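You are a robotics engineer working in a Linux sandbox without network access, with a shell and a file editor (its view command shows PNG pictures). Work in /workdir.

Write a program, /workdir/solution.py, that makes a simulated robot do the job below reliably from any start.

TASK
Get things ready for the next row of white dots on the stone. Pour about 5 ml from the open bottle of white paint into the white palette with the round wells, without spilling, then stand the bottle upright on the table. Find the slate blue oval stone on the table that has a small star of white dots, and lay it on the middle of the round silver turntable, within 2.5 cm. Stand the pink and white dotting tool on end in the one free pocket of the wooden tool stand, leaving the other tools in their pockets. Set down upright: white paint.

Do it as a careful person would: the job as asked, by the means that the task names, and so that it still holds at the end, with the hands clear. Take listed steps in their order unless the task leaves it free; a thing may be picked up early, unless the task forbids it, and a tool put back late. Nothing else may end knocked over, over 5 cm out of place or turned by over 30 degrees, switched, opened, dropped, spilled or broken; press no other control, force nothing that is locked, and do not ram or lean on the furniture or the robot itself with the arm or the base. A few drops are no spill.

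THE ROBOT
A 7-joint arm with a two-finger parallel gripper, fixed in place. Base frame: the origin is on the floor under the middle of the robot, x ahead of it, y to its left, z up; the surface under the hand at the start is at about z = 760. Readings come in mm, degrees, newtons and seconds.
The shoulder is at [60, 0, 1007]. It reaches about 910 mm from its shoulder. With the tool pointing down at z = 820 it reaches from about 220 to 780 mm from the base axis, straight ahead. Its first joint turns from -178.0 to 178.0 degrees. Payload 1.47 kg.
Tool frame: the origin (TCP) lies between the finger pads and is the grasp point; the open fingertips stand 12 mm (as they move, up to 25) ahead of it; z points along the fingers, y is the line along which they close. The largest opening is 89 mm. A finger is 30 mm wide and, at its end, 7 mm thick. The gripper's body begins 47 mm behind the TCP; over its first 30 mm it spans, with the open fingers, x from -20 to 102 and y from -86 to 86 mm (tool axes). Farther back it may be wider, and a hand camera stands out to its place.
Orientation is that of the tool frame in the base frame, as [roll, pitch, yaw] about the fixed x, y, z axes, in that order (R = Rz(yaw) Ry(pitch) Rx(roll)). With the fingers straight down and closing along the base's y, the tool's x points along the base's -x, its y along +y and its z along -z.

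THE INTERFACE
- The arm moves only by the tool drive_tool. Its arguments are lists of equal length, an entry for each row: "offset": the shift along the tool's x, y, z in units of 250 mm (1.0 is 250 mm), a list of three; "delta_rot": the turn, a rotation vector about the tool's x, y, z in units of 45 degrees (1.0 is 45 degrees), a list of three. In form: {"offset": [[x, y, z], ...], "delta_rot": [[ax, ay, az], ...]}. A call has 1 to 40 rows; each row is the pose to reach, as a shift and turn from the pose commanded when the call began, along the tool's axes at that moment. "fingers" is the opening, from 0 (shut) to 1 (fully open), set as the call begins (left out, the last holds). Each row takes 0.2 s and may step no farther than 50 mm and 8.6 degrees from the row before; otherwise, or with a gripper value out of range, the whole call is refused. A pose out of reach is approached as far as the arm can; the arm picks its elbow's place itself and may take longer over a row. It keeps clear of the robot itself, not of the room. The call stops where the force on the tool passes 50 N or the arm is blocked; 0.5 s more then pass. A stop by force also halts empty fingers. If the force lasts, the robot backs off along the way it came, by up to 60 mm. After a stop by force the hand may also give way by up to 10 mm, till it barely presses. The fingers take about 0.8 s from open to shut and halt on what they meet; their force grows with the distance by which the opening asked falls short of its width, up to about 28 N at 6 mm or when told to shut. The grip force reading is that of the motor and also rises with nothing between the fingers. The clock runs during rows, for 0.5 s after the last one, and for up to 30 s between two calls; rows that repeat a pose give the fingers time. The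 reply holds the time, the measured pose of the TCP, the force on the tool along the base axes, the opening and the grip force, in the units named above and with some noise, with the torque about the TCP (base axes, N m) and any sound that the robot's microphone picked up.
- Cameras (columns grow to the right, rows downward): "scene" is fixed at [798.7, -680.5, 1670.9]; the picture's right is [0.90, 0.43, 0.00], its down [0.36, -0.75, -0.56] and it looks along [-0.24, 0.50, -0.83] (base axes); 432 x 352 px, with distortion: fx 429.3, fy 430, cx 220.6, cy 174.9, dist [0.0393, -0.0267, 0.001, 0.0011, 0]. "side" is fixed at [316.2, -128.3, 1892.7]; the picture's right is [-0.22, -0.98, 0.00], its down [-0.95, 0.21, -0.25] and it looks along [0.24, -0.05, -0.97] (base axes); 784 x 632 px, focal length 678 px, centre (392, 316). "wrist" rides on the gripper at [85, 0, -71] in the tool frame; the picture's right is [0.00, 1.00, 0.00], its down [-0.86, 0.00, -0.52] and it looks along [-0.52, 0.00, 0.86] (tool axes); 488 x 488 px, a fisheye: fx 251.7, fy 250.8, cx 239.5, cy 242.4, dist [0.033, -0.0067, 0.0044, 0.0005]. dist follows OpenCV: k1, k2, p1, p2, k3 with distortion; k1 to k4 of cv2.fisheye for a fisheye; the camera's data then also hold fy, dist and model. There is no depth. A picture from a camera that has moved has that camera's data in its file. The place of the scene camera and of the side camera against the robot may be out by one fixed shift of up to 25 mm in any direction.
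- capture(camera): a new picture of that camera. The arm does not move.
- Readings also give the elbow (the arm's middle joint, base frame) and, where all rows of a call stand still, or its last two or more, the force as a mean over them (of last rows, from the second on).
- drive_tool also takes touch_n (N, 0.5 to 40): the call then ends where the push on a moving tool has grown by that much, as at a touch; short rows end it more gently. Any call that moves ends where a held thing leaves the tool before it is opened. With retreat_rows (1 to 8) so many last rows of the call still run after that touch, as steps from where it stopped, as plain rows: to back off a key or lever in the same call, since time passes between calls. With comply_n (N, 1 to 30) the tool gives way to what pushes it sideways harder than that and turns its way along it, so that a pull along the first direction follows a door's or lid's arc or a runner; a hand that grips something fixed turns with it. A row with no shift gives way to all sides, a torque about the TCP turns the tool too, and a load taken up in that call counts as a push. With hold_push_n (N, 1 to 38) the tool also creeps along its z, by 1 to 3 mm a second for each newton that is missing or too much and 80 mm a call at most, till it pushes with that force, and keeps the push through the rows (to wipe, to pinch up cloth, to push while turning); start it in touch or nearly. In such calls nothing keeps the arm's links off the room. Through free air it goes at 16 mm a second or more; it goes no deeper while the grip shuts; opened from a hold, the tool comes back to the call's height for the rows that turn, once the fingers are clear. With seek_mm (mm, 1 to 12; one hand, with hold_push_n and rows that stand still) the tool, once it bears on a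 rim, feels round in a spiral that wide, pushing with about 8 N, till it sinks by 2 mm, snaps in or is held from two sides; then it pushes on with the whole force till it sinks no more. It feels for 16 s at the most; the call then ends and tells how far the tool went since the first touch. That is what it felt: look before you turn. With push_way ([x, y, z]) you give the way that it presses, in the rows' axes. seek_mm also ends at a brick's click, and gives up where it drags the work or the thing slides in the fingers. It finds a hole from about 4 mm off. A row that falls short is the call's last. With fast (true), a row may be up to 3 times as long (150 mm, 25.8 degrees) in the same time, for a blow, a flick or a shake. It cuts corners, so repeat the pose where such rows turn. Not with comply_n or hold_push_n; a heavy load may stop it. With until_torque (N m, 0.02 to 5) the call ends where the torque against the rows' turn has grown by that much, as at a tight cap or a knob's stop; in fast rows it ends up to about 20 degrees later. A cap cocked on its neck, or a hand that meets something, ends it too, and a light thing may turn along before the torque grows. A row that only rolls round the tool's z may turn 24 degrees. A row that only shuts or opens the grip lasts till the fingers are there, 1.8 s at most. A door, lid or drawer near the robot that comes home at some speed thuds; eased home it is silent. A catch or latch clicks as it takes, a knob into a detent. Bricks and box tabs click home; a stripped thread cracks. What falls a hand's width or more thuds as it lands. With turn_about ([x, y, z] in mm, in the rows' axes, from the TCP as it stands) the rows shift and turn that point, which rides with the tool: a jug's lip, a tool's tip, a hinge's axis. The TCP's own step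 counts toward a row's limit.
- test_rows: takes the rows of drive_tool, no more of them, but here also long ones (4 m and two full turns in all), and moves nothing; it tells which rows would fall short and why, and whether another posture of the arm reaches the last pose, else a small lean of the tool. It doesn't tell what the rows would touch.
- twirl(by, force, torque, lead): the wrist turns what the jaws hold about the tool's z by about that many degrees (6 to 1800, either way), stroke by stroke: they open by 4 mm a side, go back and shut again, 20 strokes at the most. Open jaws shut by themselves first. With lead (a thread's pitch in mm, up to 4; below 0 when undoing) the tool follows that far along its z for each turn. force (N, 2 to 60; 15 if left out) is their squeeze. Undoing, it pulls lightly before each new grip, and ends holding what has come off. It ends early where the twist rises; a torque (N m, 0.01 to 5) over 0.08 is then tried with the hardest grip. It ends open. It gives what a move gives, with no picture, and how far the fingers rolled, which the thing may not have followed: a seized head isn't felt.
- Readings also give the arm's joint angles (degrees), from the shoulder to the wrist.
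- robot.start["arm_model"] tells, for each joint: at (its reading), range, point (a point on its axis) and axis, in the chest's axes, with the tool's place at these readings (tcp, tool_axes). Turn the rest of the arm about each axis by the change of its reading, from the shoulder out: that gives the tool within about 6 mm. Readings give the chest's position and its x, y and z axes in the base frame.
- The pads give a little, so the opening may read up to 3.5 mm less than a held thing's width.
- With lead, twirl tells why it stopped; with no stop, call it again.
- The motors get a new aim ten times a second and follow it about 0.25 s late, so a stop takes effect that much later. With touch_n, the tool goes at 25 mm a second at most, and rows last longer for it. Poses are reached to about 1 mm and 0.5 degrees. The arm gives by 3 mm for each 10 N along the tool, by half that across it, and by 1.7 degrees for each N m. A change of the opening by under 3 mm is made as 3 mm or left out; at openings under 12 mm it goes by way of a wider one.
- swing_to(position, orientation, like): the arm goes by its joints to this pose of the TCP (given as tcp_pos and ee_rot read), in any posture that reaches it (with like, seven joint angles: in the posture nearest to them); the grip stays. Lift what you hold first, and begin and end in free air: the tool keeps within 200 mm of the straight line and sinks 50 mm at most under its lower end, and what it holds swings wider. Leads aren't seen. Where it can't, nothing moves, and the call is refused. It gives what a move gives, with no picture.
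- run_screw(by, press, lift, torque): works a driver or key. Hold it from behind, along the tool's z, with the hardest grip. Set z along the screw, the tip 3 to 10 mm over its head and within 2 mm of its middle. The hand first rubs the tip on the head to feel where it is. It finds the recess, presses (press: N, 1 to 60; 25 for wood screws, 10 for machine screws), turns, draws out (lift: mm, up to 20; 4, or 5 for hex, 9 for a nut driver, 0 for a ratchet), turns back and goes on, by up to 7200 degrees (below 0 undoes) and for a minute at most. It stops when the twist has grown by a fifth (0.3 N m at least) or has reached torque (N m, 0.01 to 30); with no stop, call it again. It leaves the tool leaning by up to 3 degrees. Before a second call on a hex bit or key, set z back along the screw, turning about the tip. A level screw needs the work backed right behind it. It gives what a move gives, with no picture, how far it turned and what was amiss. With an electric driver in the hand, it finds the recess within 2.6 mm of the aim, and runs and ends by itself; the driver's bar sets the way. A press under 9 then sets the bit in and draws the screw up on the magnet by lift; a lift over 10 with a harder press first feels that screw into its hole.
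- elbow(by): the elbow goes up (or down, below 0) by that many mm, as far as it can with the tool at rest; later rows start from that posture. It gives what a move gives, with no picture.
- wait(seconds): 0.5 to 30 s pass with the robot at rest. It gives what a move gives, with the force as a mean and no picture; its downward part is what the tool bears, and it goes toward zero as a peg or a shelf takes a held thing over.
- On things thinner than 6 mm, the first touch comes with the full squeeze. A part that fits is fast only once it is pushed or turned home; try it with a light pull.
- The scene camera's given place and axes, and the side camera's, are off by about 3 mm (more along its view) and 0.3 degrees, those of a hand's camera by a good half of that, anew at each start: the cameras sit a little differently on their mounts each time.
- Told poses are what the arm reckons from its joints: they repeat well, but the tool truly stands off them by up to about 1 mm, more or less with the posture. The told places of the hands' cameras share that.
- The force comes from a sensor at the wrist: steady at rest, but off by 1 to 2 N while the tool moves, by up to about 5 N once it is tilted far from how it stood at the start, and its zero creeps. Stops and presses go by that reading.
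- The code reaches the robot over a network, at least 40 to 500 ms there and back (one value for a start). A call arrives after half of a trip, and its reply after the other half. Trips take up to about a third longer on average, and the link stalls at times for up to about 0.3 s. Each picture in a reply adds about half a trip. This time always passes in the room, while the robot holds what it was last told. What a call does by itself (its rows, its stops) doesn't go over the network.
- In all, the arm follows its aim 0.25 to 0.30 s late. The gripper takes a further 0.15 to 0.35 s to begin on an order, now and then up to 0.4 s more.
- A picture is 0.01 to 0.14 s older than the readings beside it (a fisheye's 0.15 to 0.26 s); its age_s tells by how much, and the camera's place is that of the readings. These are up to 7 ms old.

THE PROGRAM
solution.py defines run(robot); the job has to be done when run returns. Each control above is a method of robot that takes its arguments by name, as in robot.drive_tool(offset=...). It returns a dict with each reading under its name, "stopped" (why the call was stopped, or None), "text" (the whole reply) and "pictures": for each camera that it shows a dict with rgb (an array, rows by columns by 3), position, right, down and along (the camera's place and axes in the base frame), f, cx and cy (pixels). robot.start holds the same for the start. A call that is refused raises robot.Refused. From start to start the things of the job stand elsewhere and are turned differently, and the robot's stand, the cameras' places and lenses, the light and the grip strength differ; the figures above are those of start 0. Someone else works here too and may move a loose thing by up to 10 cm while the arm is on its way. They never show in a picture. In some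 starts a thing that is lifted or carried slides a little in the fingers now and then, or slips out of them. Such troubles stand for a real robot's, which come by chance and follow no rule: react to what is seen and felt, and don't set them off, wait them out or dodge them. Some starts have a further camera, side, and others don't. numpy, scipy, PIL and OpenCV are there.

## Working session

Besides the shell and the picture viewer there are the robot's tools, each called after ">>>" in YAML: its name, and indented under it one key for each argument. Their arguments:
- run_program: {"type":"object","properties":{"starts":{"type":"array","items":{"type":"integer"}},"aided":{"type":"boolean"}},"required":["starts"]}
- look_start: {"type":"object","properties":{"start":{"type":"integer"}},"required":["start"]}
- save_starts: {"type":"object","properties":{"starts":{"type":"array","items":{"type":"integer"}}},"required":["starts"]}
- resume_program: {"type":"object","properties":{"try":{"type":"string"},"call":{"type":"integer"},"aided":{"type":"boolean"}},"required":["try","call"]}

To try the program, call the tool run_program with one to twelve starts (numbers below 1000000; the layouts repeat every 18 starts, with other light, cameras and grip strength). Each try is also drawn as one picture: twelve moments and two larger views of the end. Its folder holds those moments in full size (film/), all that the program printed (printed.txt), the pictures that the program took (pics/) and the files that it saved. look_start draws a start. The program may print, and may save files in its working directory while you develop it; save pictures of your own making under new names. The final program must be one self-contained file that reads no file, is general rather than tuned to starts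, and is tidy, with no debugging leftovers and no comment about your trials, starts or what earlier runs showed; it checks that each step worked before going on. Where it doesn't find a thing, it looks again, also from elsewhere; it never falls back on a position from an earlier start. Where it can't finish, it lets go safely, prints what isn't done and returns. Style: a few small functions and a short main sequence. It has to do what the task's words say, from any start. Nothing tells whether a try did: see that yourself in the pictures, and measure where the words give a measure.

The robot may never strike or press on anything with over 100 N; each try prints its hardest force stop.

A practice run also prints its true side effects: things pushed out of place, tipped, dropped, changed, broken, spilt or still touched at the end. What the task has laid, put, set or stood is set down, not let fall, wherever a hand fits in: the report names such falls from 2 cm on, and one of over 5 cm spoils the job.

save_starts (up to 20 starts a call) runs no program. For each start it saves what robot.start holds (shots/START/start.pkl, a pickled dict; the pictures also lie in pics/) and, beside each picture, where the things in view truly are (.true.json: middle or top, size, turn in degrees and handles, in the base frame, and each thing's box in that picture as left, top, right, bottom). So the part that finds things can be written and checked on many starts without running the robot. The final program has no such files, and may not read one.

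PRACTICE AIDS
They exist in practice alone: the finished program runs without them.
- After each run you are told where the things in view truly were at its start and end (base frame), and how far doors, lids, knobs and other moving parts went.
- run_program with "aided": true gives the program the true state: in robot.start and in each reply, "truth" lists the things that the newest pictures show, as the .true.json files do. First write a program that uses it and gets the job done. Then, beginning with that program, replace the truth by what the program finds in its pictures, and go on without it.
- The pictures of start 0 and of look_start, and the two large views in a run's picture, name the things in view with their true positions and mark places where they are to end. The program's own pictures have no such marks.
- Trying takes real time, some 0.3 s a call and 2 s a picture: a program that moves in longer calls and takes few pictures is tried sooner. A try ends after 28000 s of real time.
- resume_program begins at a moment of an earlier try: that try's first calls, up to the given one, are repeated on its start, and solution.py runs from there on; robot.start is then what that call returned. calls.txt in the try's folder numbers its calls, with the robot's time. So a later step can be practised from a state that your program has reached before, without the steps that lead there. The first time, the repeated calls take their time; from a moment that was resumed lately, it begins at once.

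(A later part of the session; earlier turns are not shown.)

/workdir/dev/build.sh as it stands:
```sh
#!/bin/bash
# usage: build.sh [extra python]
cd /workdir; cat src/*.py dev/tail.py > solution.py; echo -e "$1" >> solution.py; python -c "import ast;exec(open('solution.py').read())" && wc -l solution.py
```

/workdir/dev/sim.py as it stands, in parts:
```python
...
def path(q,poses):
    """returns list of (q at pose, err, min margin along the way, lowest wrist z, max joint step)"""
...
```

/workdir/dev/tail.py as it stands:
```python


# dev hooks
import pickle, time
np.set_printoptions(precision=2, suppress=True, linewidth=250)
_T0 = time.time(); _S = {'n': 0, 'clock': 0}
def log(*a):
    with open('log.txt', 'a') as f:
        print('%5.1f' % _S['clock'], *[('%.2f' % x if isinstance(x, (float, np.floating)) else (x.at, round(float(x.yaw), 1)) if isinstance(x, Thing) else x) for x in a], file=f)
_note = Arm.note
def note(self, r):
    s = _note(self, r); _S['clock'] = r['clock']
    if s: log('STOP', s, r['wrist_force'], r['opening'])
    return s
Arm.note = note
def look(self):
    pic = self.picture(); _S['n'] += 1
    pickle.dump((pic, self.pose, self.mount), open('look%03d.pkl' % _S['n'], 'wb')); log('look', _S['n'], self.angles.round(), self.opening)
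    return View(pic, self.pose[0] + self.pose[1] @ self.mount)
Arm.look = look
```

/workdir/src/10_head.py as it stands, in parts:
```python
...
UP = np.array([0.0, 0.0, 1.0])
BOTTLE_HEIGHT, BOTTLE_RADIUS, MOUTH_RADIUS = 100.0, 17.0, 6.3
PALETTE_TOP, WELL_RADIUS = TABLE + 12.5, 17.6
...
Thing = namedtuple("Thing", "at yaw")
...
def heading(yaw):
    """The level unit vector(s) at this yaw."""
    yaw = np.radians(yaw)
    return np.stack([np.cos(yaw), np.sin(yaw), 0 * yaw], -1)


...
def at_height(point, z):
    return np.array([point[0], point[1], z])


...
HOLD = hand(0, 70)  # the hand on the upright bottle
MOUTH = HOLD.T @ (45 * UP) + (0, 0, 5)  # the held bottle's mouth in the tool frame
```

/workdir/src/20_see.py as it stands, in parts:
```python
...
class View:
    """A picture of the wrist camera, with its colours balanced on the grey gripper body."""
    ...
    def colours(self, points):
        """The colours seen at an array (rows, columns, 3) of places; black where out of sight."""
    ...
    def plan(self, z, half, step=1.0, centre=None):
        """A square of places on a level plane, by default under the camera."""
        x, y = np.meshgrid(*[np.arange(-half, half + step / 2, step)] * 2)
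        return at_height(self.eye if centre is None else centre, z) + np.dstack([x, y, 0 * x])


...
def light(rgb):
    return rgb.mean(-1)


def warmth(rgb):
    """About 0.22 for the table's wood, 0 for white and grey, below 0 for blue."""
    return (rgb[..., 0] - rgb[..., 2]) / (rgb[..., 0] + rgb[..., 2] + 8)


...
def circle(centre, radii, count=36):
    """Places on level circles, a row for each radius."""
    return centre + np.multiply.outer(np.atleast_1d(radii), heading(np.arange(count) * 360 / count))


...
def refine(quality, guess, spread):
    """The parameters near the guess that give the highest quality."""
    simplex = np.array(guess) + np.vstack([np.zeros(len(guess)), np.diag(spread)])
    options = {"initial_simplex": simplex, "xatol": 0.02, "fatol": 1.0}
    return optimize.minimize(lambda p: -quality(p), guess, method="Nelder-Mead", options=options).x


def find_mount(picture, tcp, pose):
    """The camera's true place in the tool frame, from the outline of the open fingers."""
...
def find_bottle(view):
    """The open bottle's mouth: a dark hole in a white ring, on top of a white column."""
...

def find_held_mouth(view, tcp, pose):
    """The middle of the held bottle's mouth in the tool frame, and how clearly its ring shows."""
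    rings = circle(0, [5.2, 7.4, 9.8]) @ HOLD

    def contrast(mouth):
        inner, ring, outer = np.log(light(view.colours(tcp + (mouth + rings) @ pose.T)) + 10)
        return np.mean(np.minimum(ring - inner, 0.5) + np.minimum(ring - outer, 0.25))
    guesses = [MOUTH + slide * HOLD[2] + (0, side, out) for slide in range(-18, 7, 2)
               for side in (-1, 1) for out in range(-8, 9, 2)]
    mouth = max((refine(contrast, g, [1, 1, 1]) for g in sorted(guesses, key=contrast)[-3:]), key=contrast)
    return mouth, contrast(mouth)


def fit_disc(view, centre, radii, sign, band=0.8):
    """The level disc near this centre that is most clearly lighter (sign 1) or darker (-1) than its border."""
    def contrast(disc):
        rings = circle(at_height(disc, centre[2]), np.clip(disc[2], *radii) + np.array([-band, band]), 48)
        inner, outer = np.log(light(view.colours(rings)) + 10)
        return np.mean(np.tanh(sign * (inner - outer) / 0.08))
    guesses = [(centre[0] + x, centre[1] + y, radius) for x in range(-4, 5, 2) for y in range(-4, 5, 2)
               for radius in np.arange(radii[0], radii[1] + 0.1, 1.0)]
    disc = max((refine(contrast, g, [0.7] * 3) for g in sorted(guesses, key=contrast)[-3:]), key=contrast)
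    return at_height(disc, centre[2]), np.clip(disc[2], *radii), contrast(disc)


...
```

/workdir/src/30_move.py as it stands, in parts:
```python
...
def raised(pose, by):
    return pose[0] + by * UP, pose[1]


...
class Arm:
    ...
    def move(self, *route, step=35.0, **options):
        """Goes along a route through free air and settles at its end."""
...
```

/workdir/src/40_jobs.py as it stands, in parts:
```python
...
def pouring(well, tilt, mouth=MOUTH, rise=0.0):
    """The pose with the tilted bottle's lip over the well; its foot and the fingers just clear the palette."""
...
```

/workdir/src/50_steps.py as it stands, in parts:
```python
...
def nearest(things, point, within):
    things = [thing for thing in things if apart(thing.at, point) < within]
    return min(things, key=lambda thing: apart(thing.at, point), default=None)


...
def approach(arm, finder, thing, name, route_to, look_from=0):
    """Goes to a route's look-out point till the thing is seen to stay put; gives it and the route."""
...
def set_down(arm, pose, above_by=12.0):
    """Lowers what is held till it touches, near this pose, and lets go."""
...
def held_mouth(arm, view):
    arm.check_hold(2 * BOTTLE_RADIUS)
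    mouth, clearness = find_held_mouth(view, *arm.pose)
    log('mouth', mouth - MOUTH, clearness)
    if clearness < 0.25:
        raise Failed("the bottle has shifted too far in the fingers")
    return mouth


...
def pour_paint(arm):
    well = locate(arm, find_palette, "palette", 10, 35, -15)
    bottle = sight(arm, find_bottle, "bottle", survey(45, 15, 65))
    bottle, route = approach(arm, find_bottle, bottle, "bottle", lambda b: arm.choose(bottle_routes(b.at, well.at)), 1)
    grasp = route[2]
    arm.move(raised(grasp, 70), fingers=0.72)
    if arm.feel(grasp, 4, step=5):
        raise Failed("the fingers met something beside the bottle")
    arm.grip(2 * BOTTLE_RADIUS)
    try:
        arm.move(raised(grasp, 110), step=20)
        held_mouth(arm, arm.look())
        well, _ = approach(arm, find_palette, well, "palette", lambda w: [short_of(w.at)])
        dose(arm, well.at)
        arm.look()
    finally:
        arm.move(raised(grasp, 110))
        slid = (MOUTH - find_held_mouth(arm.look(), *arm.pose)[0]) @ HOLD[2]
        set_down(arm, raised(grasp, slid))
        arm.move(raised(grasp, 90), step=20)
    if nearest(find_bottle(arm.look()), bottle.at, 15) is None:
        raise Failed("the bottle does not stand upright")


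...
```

View /workdir/runs/010_start0/film.png

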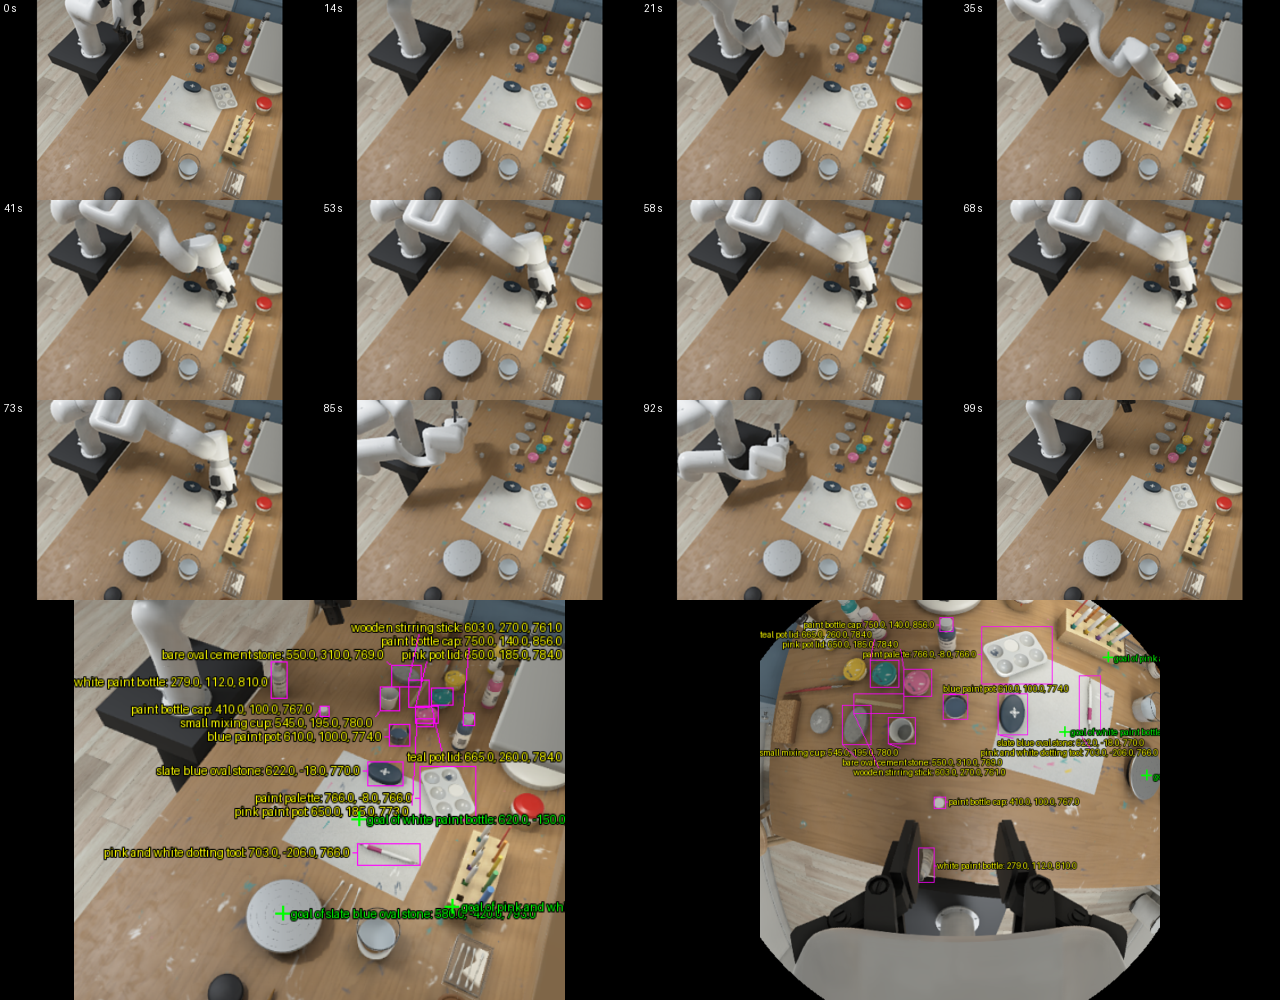

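```bash
cd /workdir; cat dev/lm.py; python dev/lm.py 4 1 - 010_start0:5,6,8,22,26,30,31,33
```

```text
# lm.py cols scale crop  run:look ...
import sys,pickle,numpy as np
from PIL import Image,ImageDraw
n,scale,crop=int(sys.argv[1]),float(sys.argv[2]),sys.argv[3]
ims=[]
for a in sys.argv[4:]:
    run,ks=a.split(':')
    for k in ks.split(','):
      for k in (range(int(k.split('-')[0]),int(k.split('-')[1])+1) if '-' in k else [int(k)]):
        im=Image.fromarray(np.array(pickle.load(open(f'runs/{run}/look{k:03d}.pkl','rb'))[0]['rgb'],'u1'))
        if crop!='-': im=im.crop(tuple(map(int,crop.split(','))))
        im=im.resize((int(im.width*scale),int(im.height*scale)),Image.BICUBIC); ImageDraw.Draw(im).text((3,3),f'{run[4:]}:{k}',fill=(255,255,0)); ims.append(im)
w,h=ims[0].size; M=Image.new('RGB',(w*min(n,len(ims)),h*((len(ims)+n-1)//n)))
for k,i in enumerate(ims): M.paste(i,(w*(k%n),h*(k//n)))
M.save('v/m.png')
```

View /workdir/v/m.png

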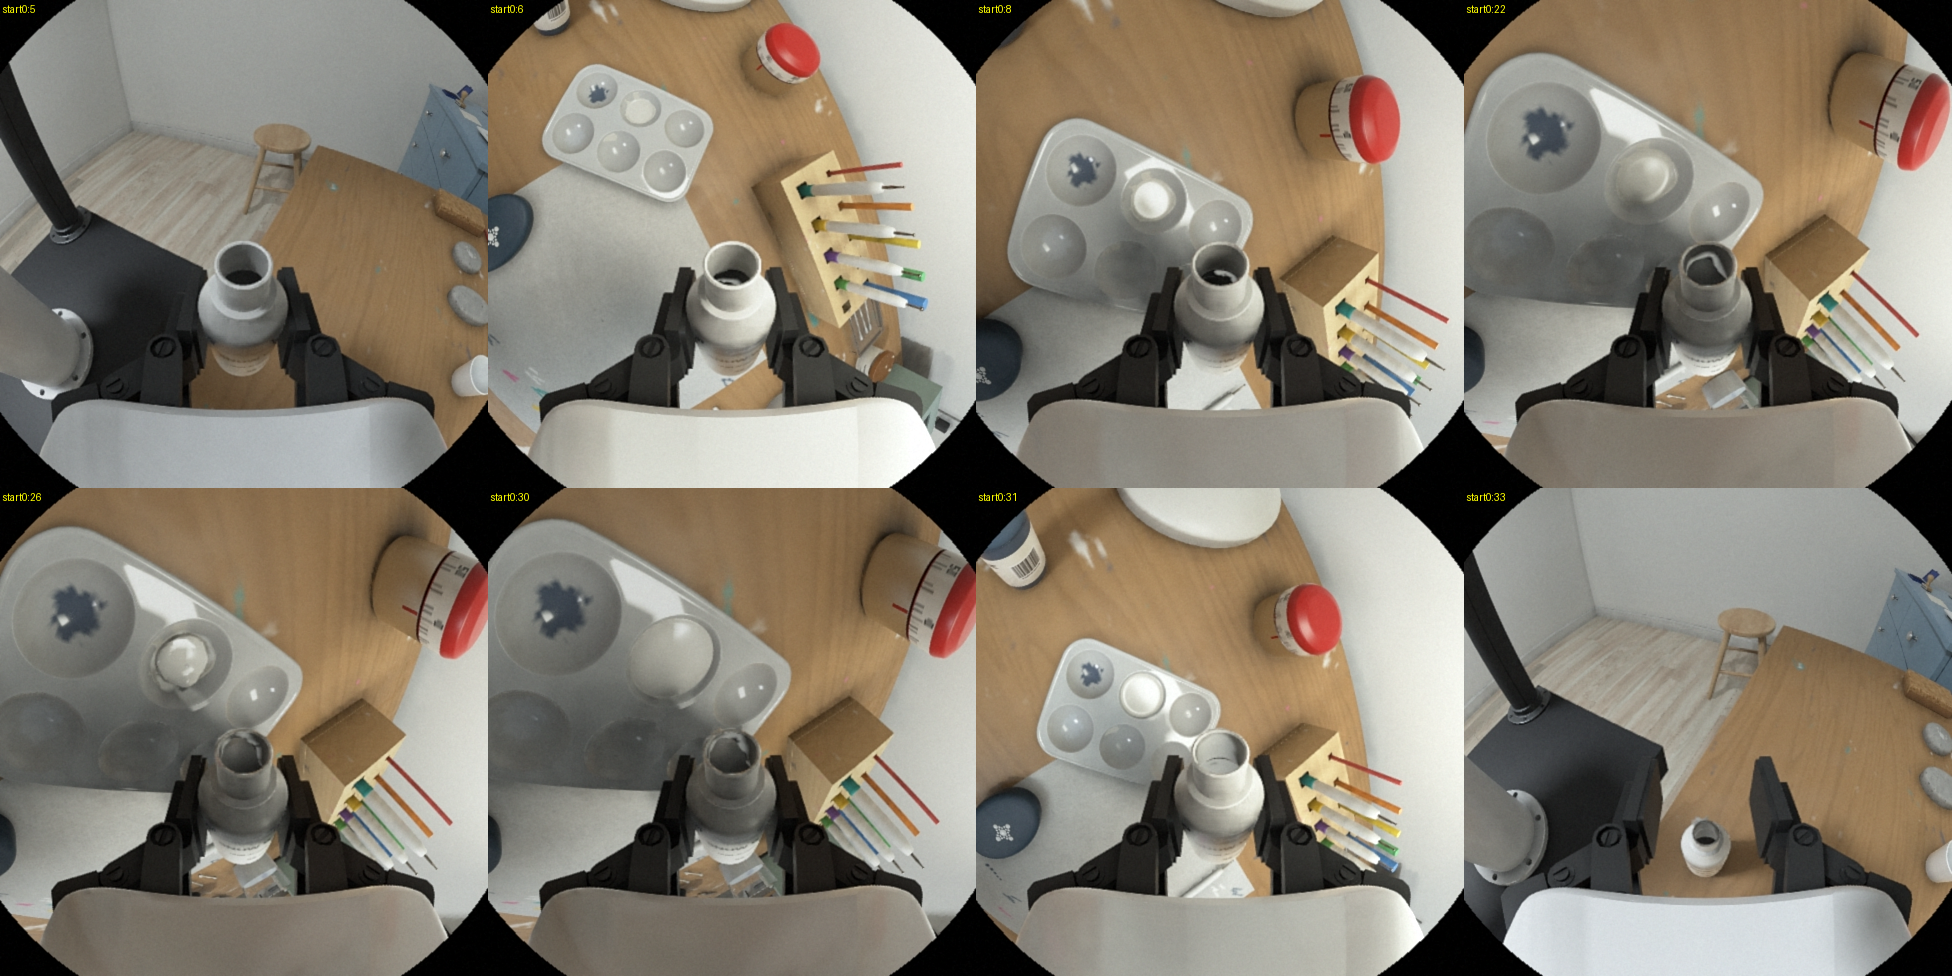

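```bash
cd /workdir; cat > dev/wv.py <<'E'
# wv.py cols RUN x,y looks : rectified views of the well + mouth crop
import sys,pickle,glob,numpy as np
sys.path.insert(0,'dev')
exec(''.join(open(f).read() for f in sorted(glob.glob('src/[1-4]*.py'))))
from PIL import Image,ImageDraw
def load(run,k):
    pic,pose,mount=pickle.load(open(f'runs/{run}/look{k:03d}.pkl','rb'))
    return View(pic,pose[0]+pose[1]@mount),pose,pic
def rng(ks):
    for k in ks.split(','):
        yield from (range(int(k.split('-')[0]),int(k.split('-')[1])+1) if '-' in k else [int(k)])
if __name__=='__main__':
  n=int(sys.argv[1]); ims=[]
  for a in sys.argv[2:]:
    run,xy,ks=a.split(':'); c=np.array([*map(float,xy.split(',')),0])
    for k in rng(ks):
        v,pose,pic=load(run,k)
        im=v.colours(v.plan(PALETTE_TOP-1,23,0.2,c))[::-1]
        lo,hi=np.percentile(im,[0.5,99]); im=Image.fromarray(np.clip((im-lo*.8)/(hi-lo*.8)*255,0,255).astype('u1'))
        m=Image.fromarray(np.array(pic['rgb'],'u1')).crop((185,205,301,300)).resize((231,189),Image.BICUBIC)
        t=Image.new('RGB',(231,420)); t.paste(im,(0,0)); t.paste(m,(0,231))
        tilt=np.degrees(np.arccos((pose[1]@HOLD[2])[2]))
        ImageDraw.Draw(t).text((3,3),f'{run[4:]}:{k} {tilt:.1f}',fill=(255,0,0)); ims.append(t)
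  w,h=ims[0].size; M=Image.new('RGB',(w*min(n,len(ims)),h*((len(ims)+n-1)//n)))
  for k,i in enumerate(ims): M.paste(i,(w*(k%n),h*(k//n)))
  M.save('v/m.png')
E
ls runs/010_start5/look*.pkl | tail -1; python dev/wv.py 8 010_start0:784.5,4.7:6,8,16,22-31 010_start5:542,357.5:6,9,70,72-79
```

```text
runs/010_start5/look085.pkl
```

View /workdir/v/m.png

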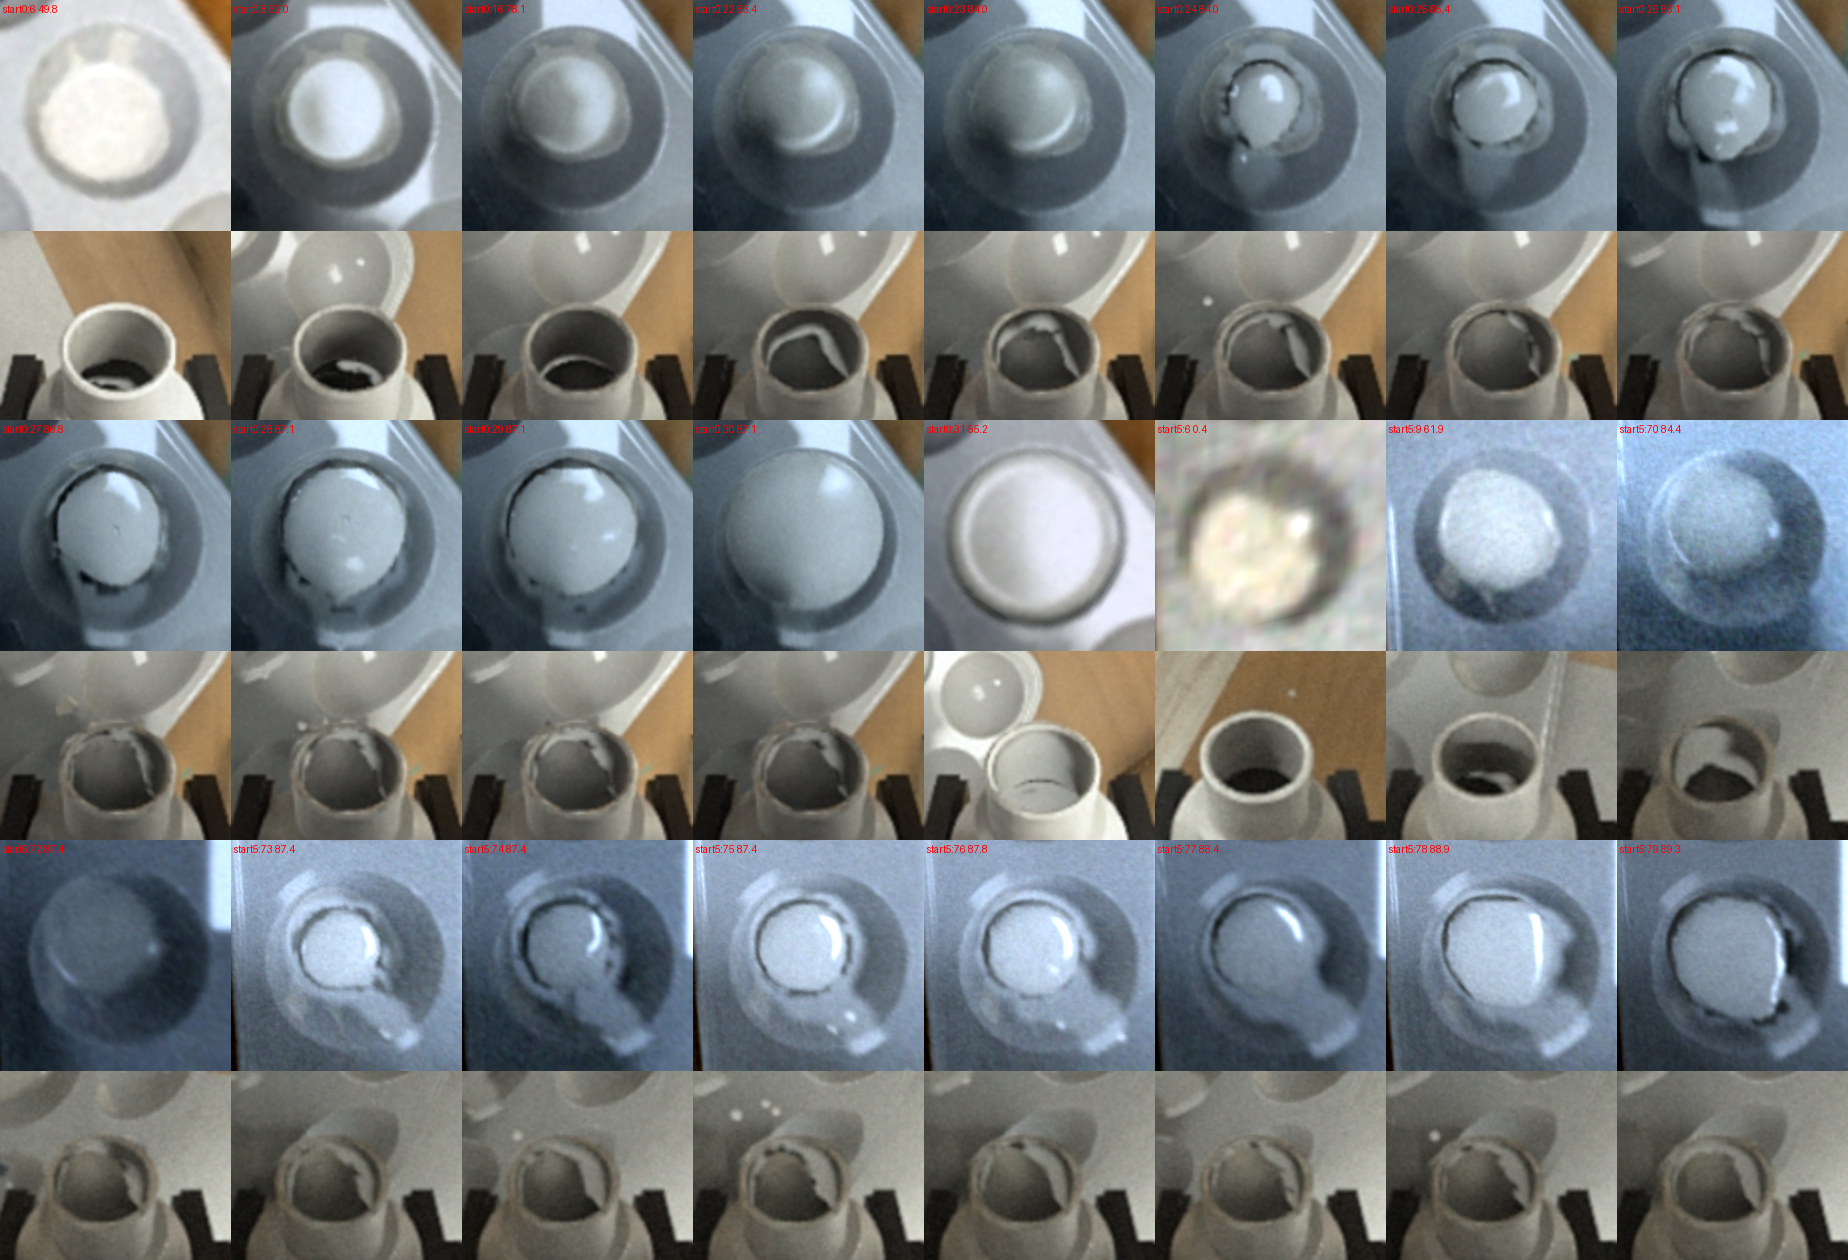

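```bash
cd /workdir; cat > dev/t12.py <<'E'
import sys; sys.path.insert(0,'dev')
from wv import *
np.set_printoptions(precision=2, suppress=True, linewidth=250)
print(MOUTH,HOLD[2])
ims=[]
for run,k in (('010_start0',5),('010_start0',6),('010_start0',16),('010_start0',28),('010_start0',32),('010_start5',6),('010_start5',9),('010_start5',70),('010_start5',78),('010_start5',84)):
    v,(tcp,pose),pic=load(run,k)
    x,y=np.meshgrid(*[np.arange(-14,14.01,0.1)]*2)
    P=tcp+(MOUTH+np.dstack([-y,-x,0*x])@HOLD)@pose.T
    im=v.colours(P); im=np.clip(im/np.percentile(im,99)*255,0,255).astype('u1')
    for r in (7,8.5): 
        for a in np.arange(0,360,15): 
            c=(140+r*10*heading(a)[:2]).round().astype(int); im[c[1]-1:c[1]+1,c[0]-1:c[0]+1]=(255,0,0)
    ims.append(im)
Image.fromarray(np.vstack([np.hstack(ims[:5]),np.hstack(ims[5:])])).save('v/m.png')
E
python dev/t12.py; grep -n "capture" runs/010_start0/calls.txt | tr '\n' ';'
```

```text
[ 42.29   0.   -10.39] [ 0.94  0.   -0.34]
3:3 4.4 s capture;5:5 5.8 s capture;7:7 9.7 s capture;9:9 14.6 s capture;12:12 21.6 s capture;17:17 31.2 s capture;19:19 35.5 s capture;20:20 36.2 s capture;23:23 39.5 s capture;25:25 41.5 s capture;27:27 43.4 s capture;29:29 45.4 s capture;31:31 47.1 s capture;33:33 49.1 s capture;35:35 51.0 s capture;37:37 52.9 s capture;39:39 54.6 s capture;41:41 56.3 s capture;43:43 58.1 s capture;45:45 59.8 s capture;47:47 61.6 s capture;49:49 63.3 s capture;51:51 65.0 s capture;53:53 66.7 s capture;55:55 68.4 s capture;57:57 70.1 s capture;59:59 71.7 s capture;61:61 73.5 s capture;63:63 75.2 s capture;65:65 76.8 s capture;67:67 78.5 s capture;69:69 81.4 s capture;71:71 85.6 s capture;76:76 93.8 s capture;
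```

View /workdir/v/m.png

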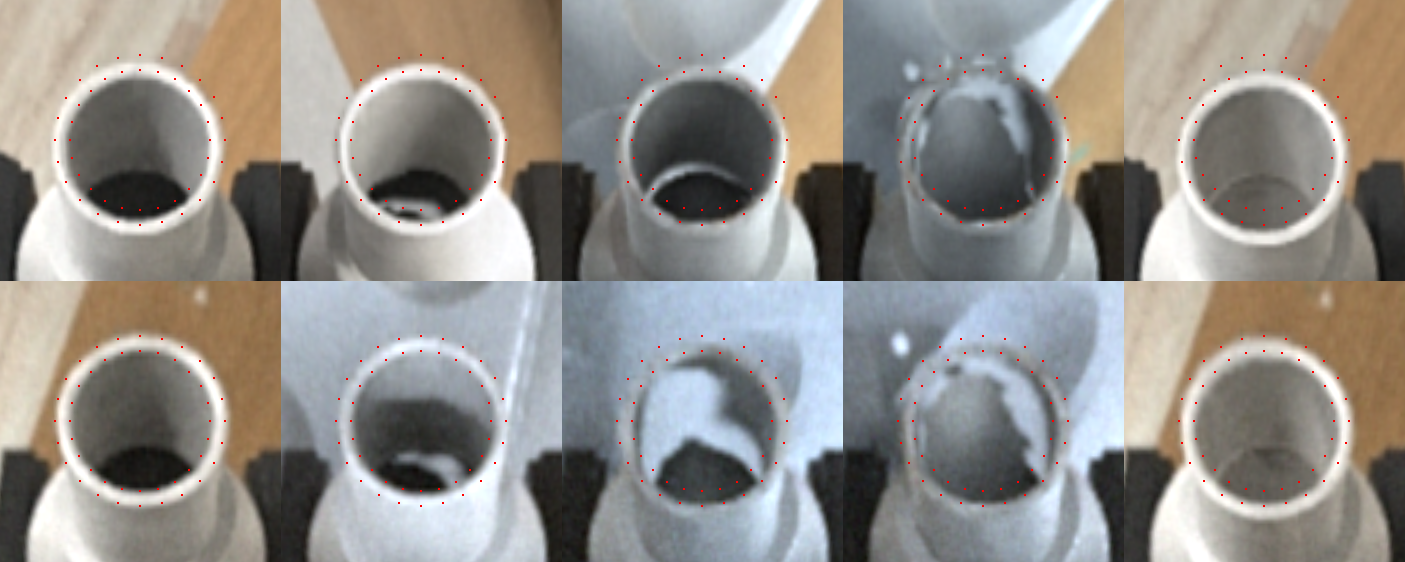

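```bash
cd /workdir; sed -i 's/rings = circle(0, \[5.2, 7.4, 9.8\]) @ HOLD/rings = circle(0, [6.3, 7.7, 9.1]) @ HOLD/' src/20_see.py
cat > dev/x1.py <<'E'
def dose(arm, well):
    mouth = MOUTH
    spot = well + (0, -130, 0) if ON_TABLE else well
    if ON_TABLE: arm.move(raised(pouring(spot, 55, mouth), 50))
    arm.move(raised(pouring(spot, 62, mouth), 30))
    arm.move(pouring(spot, 74, mouth), step=15)
    for tilt in TILTS:
        arm.move(pouring(spot, tilt, mouth), step=10)
        for _ in range(2):
            arm.note(arm.robot.wait(seconds=2.5))
            if not ON_TABLE: arm.look()
        log('tilt', tilt, np.degrees(np.arccos((arm.pose[1] @ HOLD[2])[2])))
        arm.move(pouring(spot, 74, mouth), step=15)
        arm.note(arm.robot.wait(seconds=2))
        if not ON_TABLE:
            arm.look()
            arm.move(pouring(spot, 55, mouth, 50))
            arm.look()
            arm.move(pouring(spot, 74, mouth))
    arm.move(pouring(spot, 55, mouth, 50))
STEPS=[pour_paint]
E
dev/build.sh "$(cat dev/x1.py)\nON_TABLE=False; TILTS=[84,85,85.7,86.4,87.1,87.8]"
```

```text
806 solution.py
```

>>> run_program:
  starts: [0]
  aided: true

```text
start 0: the program ran to its end; ended at 26 s after 14 calls; force stops 0; side effects: none; picture: runs/011_start0/film.png
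truly, at the start (base frame, mm): white paint bottle middle [279.0, 112.0, 810.0], turned 57.0 degrees; paint palette middle [766.0, -8.0, 766.0], turned 37.0 degrees; craft table top [620.0, -150.0, 760.0], turned -90.0 degrees; slate blue oval stone middle [622.0, -18.0, 770.0], turned -87.0 degrees; turntable top top [580.0, -420.0, 793.0], turned -90.0 degrees; pink and white dotting tool middle [703.0, -206.0, 766.0], turned 4.0 degrees; free tool stand pocket top [862.0, -258.0, 768.0], turned -90.0 degrees; paint bottle cap middle [410.0, 100.0, 767.0], turned -90.0 degrees; paper towel middle [638.0, -138.0, 760.0], its own corners [[507.0, 10.0, 760.0], [489.0, -269.0, 760.0], [769.0, -287.0, 760.0], [786.0, -7.0, 760.0]], 100% lying open; blue paint pot middle [610.0, 100.0, 774.0], turned -90.0 degrees
truly, at the end (base frame, mm): white paint bottle middle [279.0, 112.0, 810.0], turned 57.0 degrees; paint palette middle [766.0, -8.0, 766.0], turned 37.0 degrees; craft table top [620.0, -150.0, 760.0], turned -90.0 degrees; slate blue oval stone middle [622.0, -18.0, 770.0], turned -87.0 degrees; turntable top top [580.0, -420.0, 793.0], turned -90.0 degrees; pink and white dotting tool middle [703.0, -206.0, 766.0], turned 4.0 degrees; free tool stand pocket top [862.0, -258.0, 768.0], turned -90.0 degrees; paint bottle cap middle [410.0, 100.0, 767.0], turned -90.0 degrees; small mixing cup middle [545.0, 195.0, 780.0], turned -90.0 degrees; blue paint pot middle [610.0, 100.0, 774.0], turned -90.0 degrees; pink pot lid middle [650.0, 185.0, 784.0], turned -90.0 degrees; paint bottle cap middle [750.0, 140.0, 856.0], turned -105.0 degrees; pink paint pot middle [650.0, 185.0, 773.0], turned -90.0 degrees; bare oval cement stone middle [550.0, 310.0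, 769.0], turned -102.0 degrees; wooden stirring stick middle [603.0, 270.0, 761.0], turned -94.0 degrees; teal pot lid middle [665.0, 260.0, 784.0], turned -90.0 degrees
truly, parts that move: dial turns from 0 (shut) to 355 (open) degrees: 0 at the start, 0 to 0 on the way, 0 at the end
not done: the bottle is no longer where it was seen
```

```bash
cd /workdir; cat runs/011_start0/log.txt; python dev/lm.py 3 1 - 010_start0:4 011_start0:3,4; cat dev/t3.py | head -60
```

```text
  5.7 look 1 [  9. -31.   0. 130.   0.  60.  -0.] 88.80
  9.4 look 2 [ 4. 27. -4. 98.  3. 30. -2.] 88.80
  9.4 palette (array([783.9 ,   4.98, 772.5 ]), 37.1)
 14.3 look 3 [ 24. -40.  13. 130.  10.  82. -10.] 88.80
 20.7 look 4 [  71.  -25.  -88.  149.   29.   81. -141.] 88.80
 20.7 bottle None
 20.7 FAILED the bottle is no longer where it was seen
import sys,pickle,time
LOG=[]
import os; EYE=os.environ.get('EYE'); ONLY=os.environ.get('ONLY')
exec(open('src/10_head.py').read()+open('src/20_see.py').read())
np.set_printoptions(precision=1,suppress=True,linewidth=200)
F={'bottle':(find_bottle,'white paint bottle'),'palette':(find_palette,'paint palette'),'stone':(find_stone,'slate blue oval stone'),'turntable':(find_turntable,'turntable top'),'tool':(find_tool,'pink and white dotting tool'),'pocket':(find_pocket,'free tool stand pocket')}
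for what in sys.argv[1:]:
    f,name=F[what]; print(what); t0=time.time(); n=0
    for s in [0,1,2,3,4,5,6,7,8,9,11,12]:
        out=[]
        for shot in ['ov0','ov1','ov2']+list(F):
            pic,p,R,T=pickle.load(open(f'runs/008_start{s}/{shot}.pkl','rb'))
            if shot=='ov0': mount=find_mount(pic,p,R)
            x=np.array(T[name].get('centre',T[name].get('top'))); yaw=T[name]['yaw']; per=360
            if what=='palette': x=x+20.75*heading(yaw)
            if what=='stone': yaw+=90; per=180
            if what=='tool': yaw+=180
            if ONLY and shot!=what: continue
            LOG.clear(); TRUE=x; rs=list(f(View(pic,p+R@mount))); n+=1; r=rs[0] if rs else None
            if r is None: o='-'
            elif shot==what: o='[%.1f %.1f %.1f]'%(*(r.at-x)[:2],wrap(r.yaw-yaw,per) if what in('palette','stone','tool') else 0)
            else: o='%.0f'%apart(r.at,x)+('/%.0f'%wrap(r.yaw-yaw,per) if what in('palette','tool') else '')
            if len(rs)>1: o+='*%d'%len(rs)
            if LOG and not ONLY: o+='('+','.join('%.3g'%round(v,2) for v in np.ravel(LOG))+')'
            out.append(o)
        print(s,*out,end=' ' if ONLY else '\n')
    print((time.time()-t0)/n)
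```

View /workdir/v/m.png

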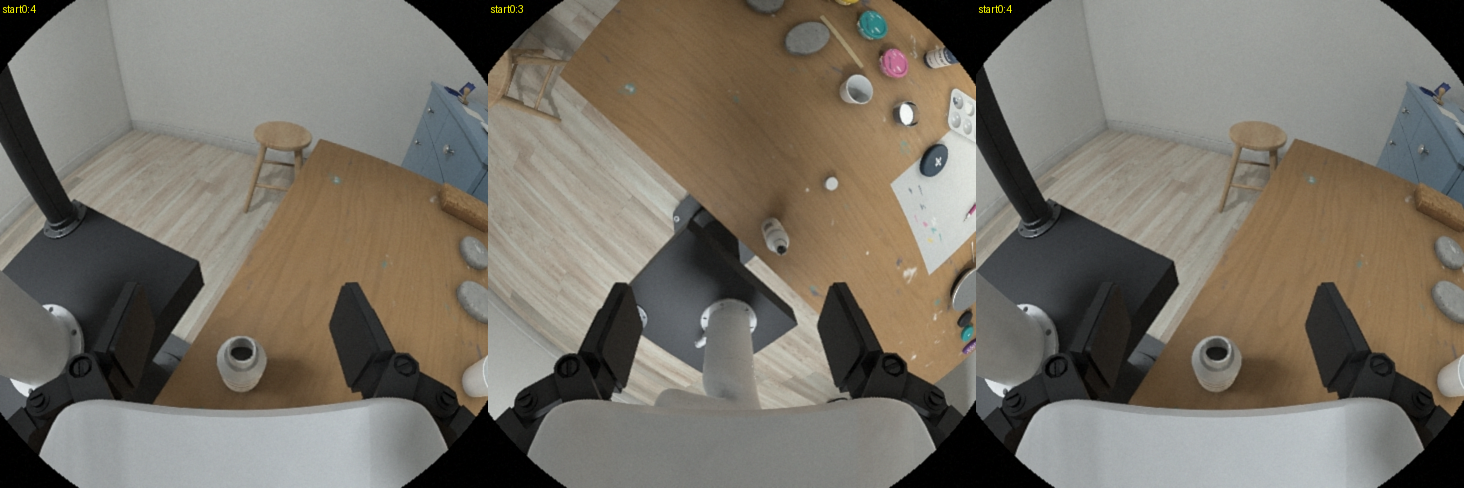

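```bash
cd /workdir; python - <<'E'
p='src/20_see.py'; s=open(p).read()
a=s.index('def find_held_mouth('); b=s.index('def fit_disc(')
s=s[:a]+'''def fit_mouth(view, guess, frame, slides=()):
    """The middle of the mouth's thin white ring near a guess, and how clearly it shows; frame is the bottle's."""
    rings = circle(0, [6.2, 7.7, 9.2])

    def contrast(shift):
        places = guess + (np.append(shift, 0)[:3] + rings) @ frame.T
        inner, ring, outer = np.log(light(view.colours(places)) + 10)
        return np.mean(np.tanh((ring - inner) / 0.2) + np.tanh((ring - outer) / 0.1)) / 2
    shifts = [(x, y) for x in np.arange(-12, 12.1, 1.5) for y in np.arange(-12, 12.1, 1.5)]
    shifts = [(x, y, z) for x, y in shifts if abs(y) < 2 for z in slides] or shifts
    shift = max((refine(contrast, s, [0.7] * len(s)) for s in sorted(shifts, key=contrast)[-3:]), key=contrast)
    return guess + frame @ np.append(shift, 0)[:3], contrast(shift)


'''+s[b:]
open(p,'w').write(s)
E
cat > dev/t13.py <<'E'
import sys,time; sys.path.insert(0,'dev')
from wv import *
np.set_printoptions(precision=1, suppress=True, linewidth=250)
for s in [0,1,2,3,4,5,6,7,8,9,11,12]:
    pic,p,R,T=pickle.load(open(f'runs/008_start{s}/ov0.pkl','rb')); mount=find_mount(pic,p,R)
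    pic,p,R,T=pickle.load(open(f'runs/008_start{s}/bottle.pkl','rb')); v=View(pic,p+R@mount)
    x=at_height(T['white paint bottle']['centre'],860); m,c=fit_mouth(v,x+(4,-5,0),np.eye(3))
    print(s,m-x,round(c,2),'off',round(fit_mouth(v,x+(30,-25,0),np.eye(3))[1],2),v.eye-x)
for run,k,x in (('010_start0',4,(279,112)),('011_start0',4,(279,112)),('010_start0',33,(279,112)),('010_start5',5,(368,210)),('010_start5',85,(367,212))):
    v,_,_=load(run,k); x=at_height(x,860); m,c=fit_mouth(v,x+(4,-5,0),np.eye(3)); print(run,k,m-x,round(c,2))
for run,ks in (('010_start0','5-8,12,16,20,22-32'),('010_start5','6,7,9,30,60,68-84')):
  for k in rng(ks):
    v,(tcp,pose),_=load(run,k); t=time.time(); m,c=fit_mouth(v,tcp+pose@MOUTH,pose@HOLD.T,range(-18,7,3)); print(k,HOLD@(pose.T@(m-tcp)-MOUTH),round(c,2),end='; ')
  print(time.time()-t)
E
python dev/t13.py
```

```text
0 [0.2 0.9 0. ] 0.44 off 0.06 [ -1.4  -0.  198.7]
1 [ 0.3 -0.   0. ] 0.44 off 0.09 [  2.2   0.8 199.1]
2 [-0.7  0.5  0. ] 0.38 off 0.07 [ -0.1  -0.1 197.2]
3 [-0.2 -0.6  0. ] 0.41 off 0.06 [ -0.7   0.2 197. ]
4 [-1.3  0.6  0. ] 0.41 off 0.12 [  1.4  -0.8 199. ]
5 [ 0.7 -1.3  0. ] 0.41 off 0.1 [  2.6   0.8 202.6]
6 [-0.1 -0.5  0. ] 0.43 off 0.13 [  1.4   1.7 197.9]
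7 [-0.5  0.7  0. ] 0.44 off 0.09 [  2.    0.9 200.7]
8 [ 0.8 -1.3  0. ] 0.35 off 0.07 [ -0.4   0.3 197.6]
9 [0.2 0.6 0. ] 0.53 off 0.1 [  2.4  -1.7 200.5]
11 [ 0.3 -1.4  0. ] 0.31 off 0.06 [ -0.1   0.6 197.1]
12 [ 0.  -0.6  0. ] 0.44 off 0.08 [  3.   -0.1 199.2]
010_start0 4 [ 0.5 -0.3  0. ] 0.65
011_start0 4 [ 0.7 -0.5  0. ] 0.72
010_start0 33 [ 1.6 -5.5  0. ] 0.27
010_start5 5 [-0.5 -0.5  0. ] 0.82
010_start5 85 [-1.6 -1.9  0. ] 0.3
5 [-2.1  0.5  2. ] 0.97; 6 [-2.2 -0.2  1.9] 0.96; 7 [-2.2 -0.1  1.9] 0.96; 8 [-2.8 -0.5  2.5] 0.87; 12 [-3.2 -0.5  3. ] 0.86; 16 [-3.1 -0.4  3.2] 0.81; 20 [-3.2 -0.3  3.5] 0.78; 22 [-3.4 -0.2  4. ] 0.78; 23 [-3.6  0.2  3.9] 0.73; 24 [-4.   0.1  5. ] 0.78; 25 [-4.1  0.2  5.2] 0.8; 26 [-4.2  0.2  5.4] 0.67; 27 [-4.2 -0.5  5.4] 0.65; 28 [-4.1 -0.6  5.2] 0.55; 29 [-3.3 -0.1  4.2] 0.53; 30 [-0.7 -0.8 -1.8] 0.56; 31 [-2.4 -0.4  2. ] 0.73; 32 [-2.8  0.4  1.5] 0.98; 0.1526472568511963
6 [-0.6 -0.1  0.9] 1.0; 7 [-2.  -0.2  2.5] 0.82; 9 [-1.9 -0.2  2.1] 0.91; 30 [-3.1 -0.5  3.6] 0.83; 60 [-5.5 -0.8  7.6] 0.55; 68 [ 1.9 -1.3 -5.7] 0.48; 69 [-9.6  1.   1. ] 0.49; 70 [-10.4   0.7   2.5] 0.49; 71 [ 1.8 -1.3 -9. ] 0.44; 72 [-7.5 -0.8 10.7] 0.59; 73 [  5.6   0.8 -11.7] 0.49; 74 [-6.7 -0.7  8.9] 0.45; 75 [-6.  -1.3  8.2] 0.51; 76 [  4.8   1.2 -10.5] 0.54; 77 [-6.7 -0.6  8.7] 0.46; 78 [ 3.4  1.1 -7.9] 0.48; 79 [ 3.3  1.1 -7.9] 0.59; 80 [ 3.9  1.7 -8.2] 0.51; 81 [  7.1   0.9 -15.4] 0.54; 82 [-4.4 -1.2  4.1] 0.52; 83 [-4.1 -0.2  3.8] 0.84; 84 [-3.2 -0.4  2.9] 0.97; 0.1654067039489746
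```

```bash
cd /workdir; python dev/lm.py 5 4 195,310,290,400 010_start0:4,33 011_start0:4 010_start5:5,85
```

```text
(no output)
```

View /workdir/v/m.png

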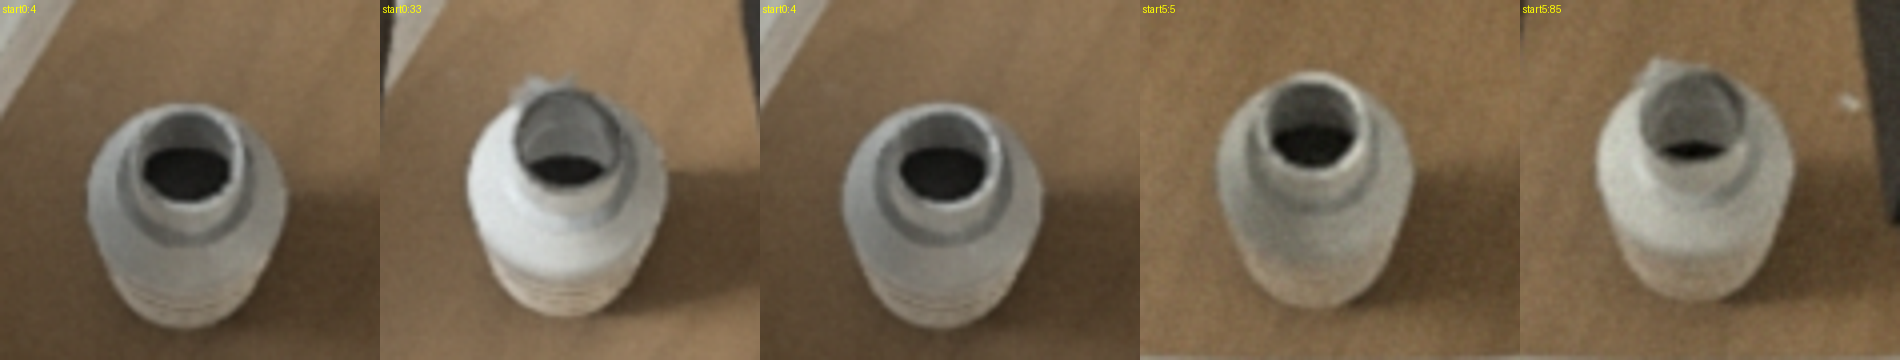

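```bash
cd /workdir; python - <<'E'
p='src/20_see.py'; s=open(p).read()
s=s.replace('''def fit_disc(''','''def bottle_near(view, bottle):
    """The standing bottle, seen from close by."""
    mouth, clearness = fit_mouth(view, bottle.at, np.eye(3))
    if clearness > 0.25:
        yield Thing(mouth, 0.0)


def bottle_stands(view, mouth):
    """Whether a round white shoulder shows under this mouth, against a ground that is darker or less white."""
    shoulder, beside = view.colours(circle(mouth - 25 * UP, BOTTLE_RADIUS + np.array([-5, 5])))
    stands_out = (warmth(beside) > warmth(shoulder) + 0.08) | (abs(np.log((light(beside) + 1) / (light(shoulder) + 1))) > 0.15)
    return np.mean(abs(warmth(shoulder)) < 0.12) > 0.85 and stands_out.mean() > 0.6


def fit_disc(''',1)
open(p,'w').write(s)
p='src/50_steps.py'; s=open(p).read()
s=s.replace('''    mouth, clearness = find_held_mouth(view, *arm.pose)
''','''    tcp, pose = arm.pose
    mouth, clearness = fit_mouth(view, tcp + pose @ MOUTH, pose @ HOLD.T, range(-18, 7, 3))
    mouth = pose.T @ (mouth - tcp)
''')
s=s.replace('approach(arm, find_bottle, bottle, "bottle", lambda','approach(arm, lambda view: bottle_near(view, bottle), bottle, "bottle", lambda')
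s=s.replace('''        slid = (MOUTH - find_held_mouth(arm.look(), *arm.pose)[0]) @ HOLD[2]
        set_down(arm, raised(grasp, slid))''','''        set_down(arm, grasp)''')
s=s.replace('if nearest(find_bottle(arm.look()), bottle.at, 15) is None:','if not bottle_stands(arm.look(), bottle.at):')
open(p,'w').write(s)
E
dev/build.sh "$(cat dev/x1.py)\nON_TABLE=False; TILTS=[84,85,85.7,86.4,87.1,87.8]"
```

```text
822 solution.py
```

>>> run_program:
  starts: [0]
  aided: true

```text
start 0: the program ran to its end; ended at 158 s after 97 calls; force stops 0; side effects: none; picture: runs/012_start0/film.png
truly, at the start (base frame, mm): white paint bottle middle [279.0, 112.0, 810.0], turned 57.0 degrees; paint palette middle [766.0, -8.0, 766.0], turned 37.0 degrees; craft table top [620.0, -150.0, 760.0], turned -90.0 degrees; slate blue oval stone middle [622.0, -18.0, 770.0], turned -87.0 degrees; turntable top top [580.0, -420.0, 793.0], turned -90.0 degrees; pink and white dotting tool middle [703.0, -206.0, 766.0], turned 4.0 degrees; free tool stand pocket top [862.0, -258.0, 768.0], turned -90.0 degrees; paint bottle cap middle [410.0, 100.0, 767.0], turned -90.0 degrees; paper towel middle [638.0, -138.0, 760.0], its own corners [[507.0, 10.0, 760.0], [489.0, -269.0, 760.0], [769.0, -287.0, 760.0], [786.0, -7.0, 760.0]], 100% lying open; blue paint pot middle [610.0, 100.0, 774.0], turned -90.0 degrees
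truly, at the end (base frame, mm): white paint bottle middle [277.0, 115.0, 810.0], turned 43.0 degrees; paint palette middle [766.0, -8.0, 766.0], turned 37.0 degrees; craft table top [620.0, -150.0, 760.0], turned -90.0 degrees; slate blue oval stone middle [622.0, -18.0, 770.0], turned -87.0 degrees; turntable top top [580.0, -420.0, 793.0], turned -90.0 degrees; pink and white dotting tool middle [703.0, -206.0, 766.0], turned 4.0 degrees; free tool stand pocket top [862.0, -258.0, 768.0], turned -90.0 degrees; paint bottle cap middle [410.0, 100.0, 767.0], turned -90.0 degrees; small mixing cup middle [545.0, 195.0, 780.0], turned -90.0 degrees; blue paint pot middle [610.0, 100.0, 774.0], turned -90.0 degrees; pink pot lid middle [650.0, 185.0, 784.0], turned -90.0 degrees; paint bottle cap middle [750.0, 140.0, 856.0], turned -105.0 degrees; pink paint pot middle [650.0, 185.0, 773.0], turned -90.0 degrees; bare oval cement stone middle [550.0, 310.0, 769.0], turned -102.0 degrees; wooden stirring stick middle [603.0, 270.0, 761.0], turned -94.0 degrees; teal pot lid middle [665.0, 260.0, 784.0], turned -90.0 degrees
truly, parts that move: dial turns from 0 (shut) to 355 (open) degrees: 0 at the start, 0 to 0 on the way, 0 at the end
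```

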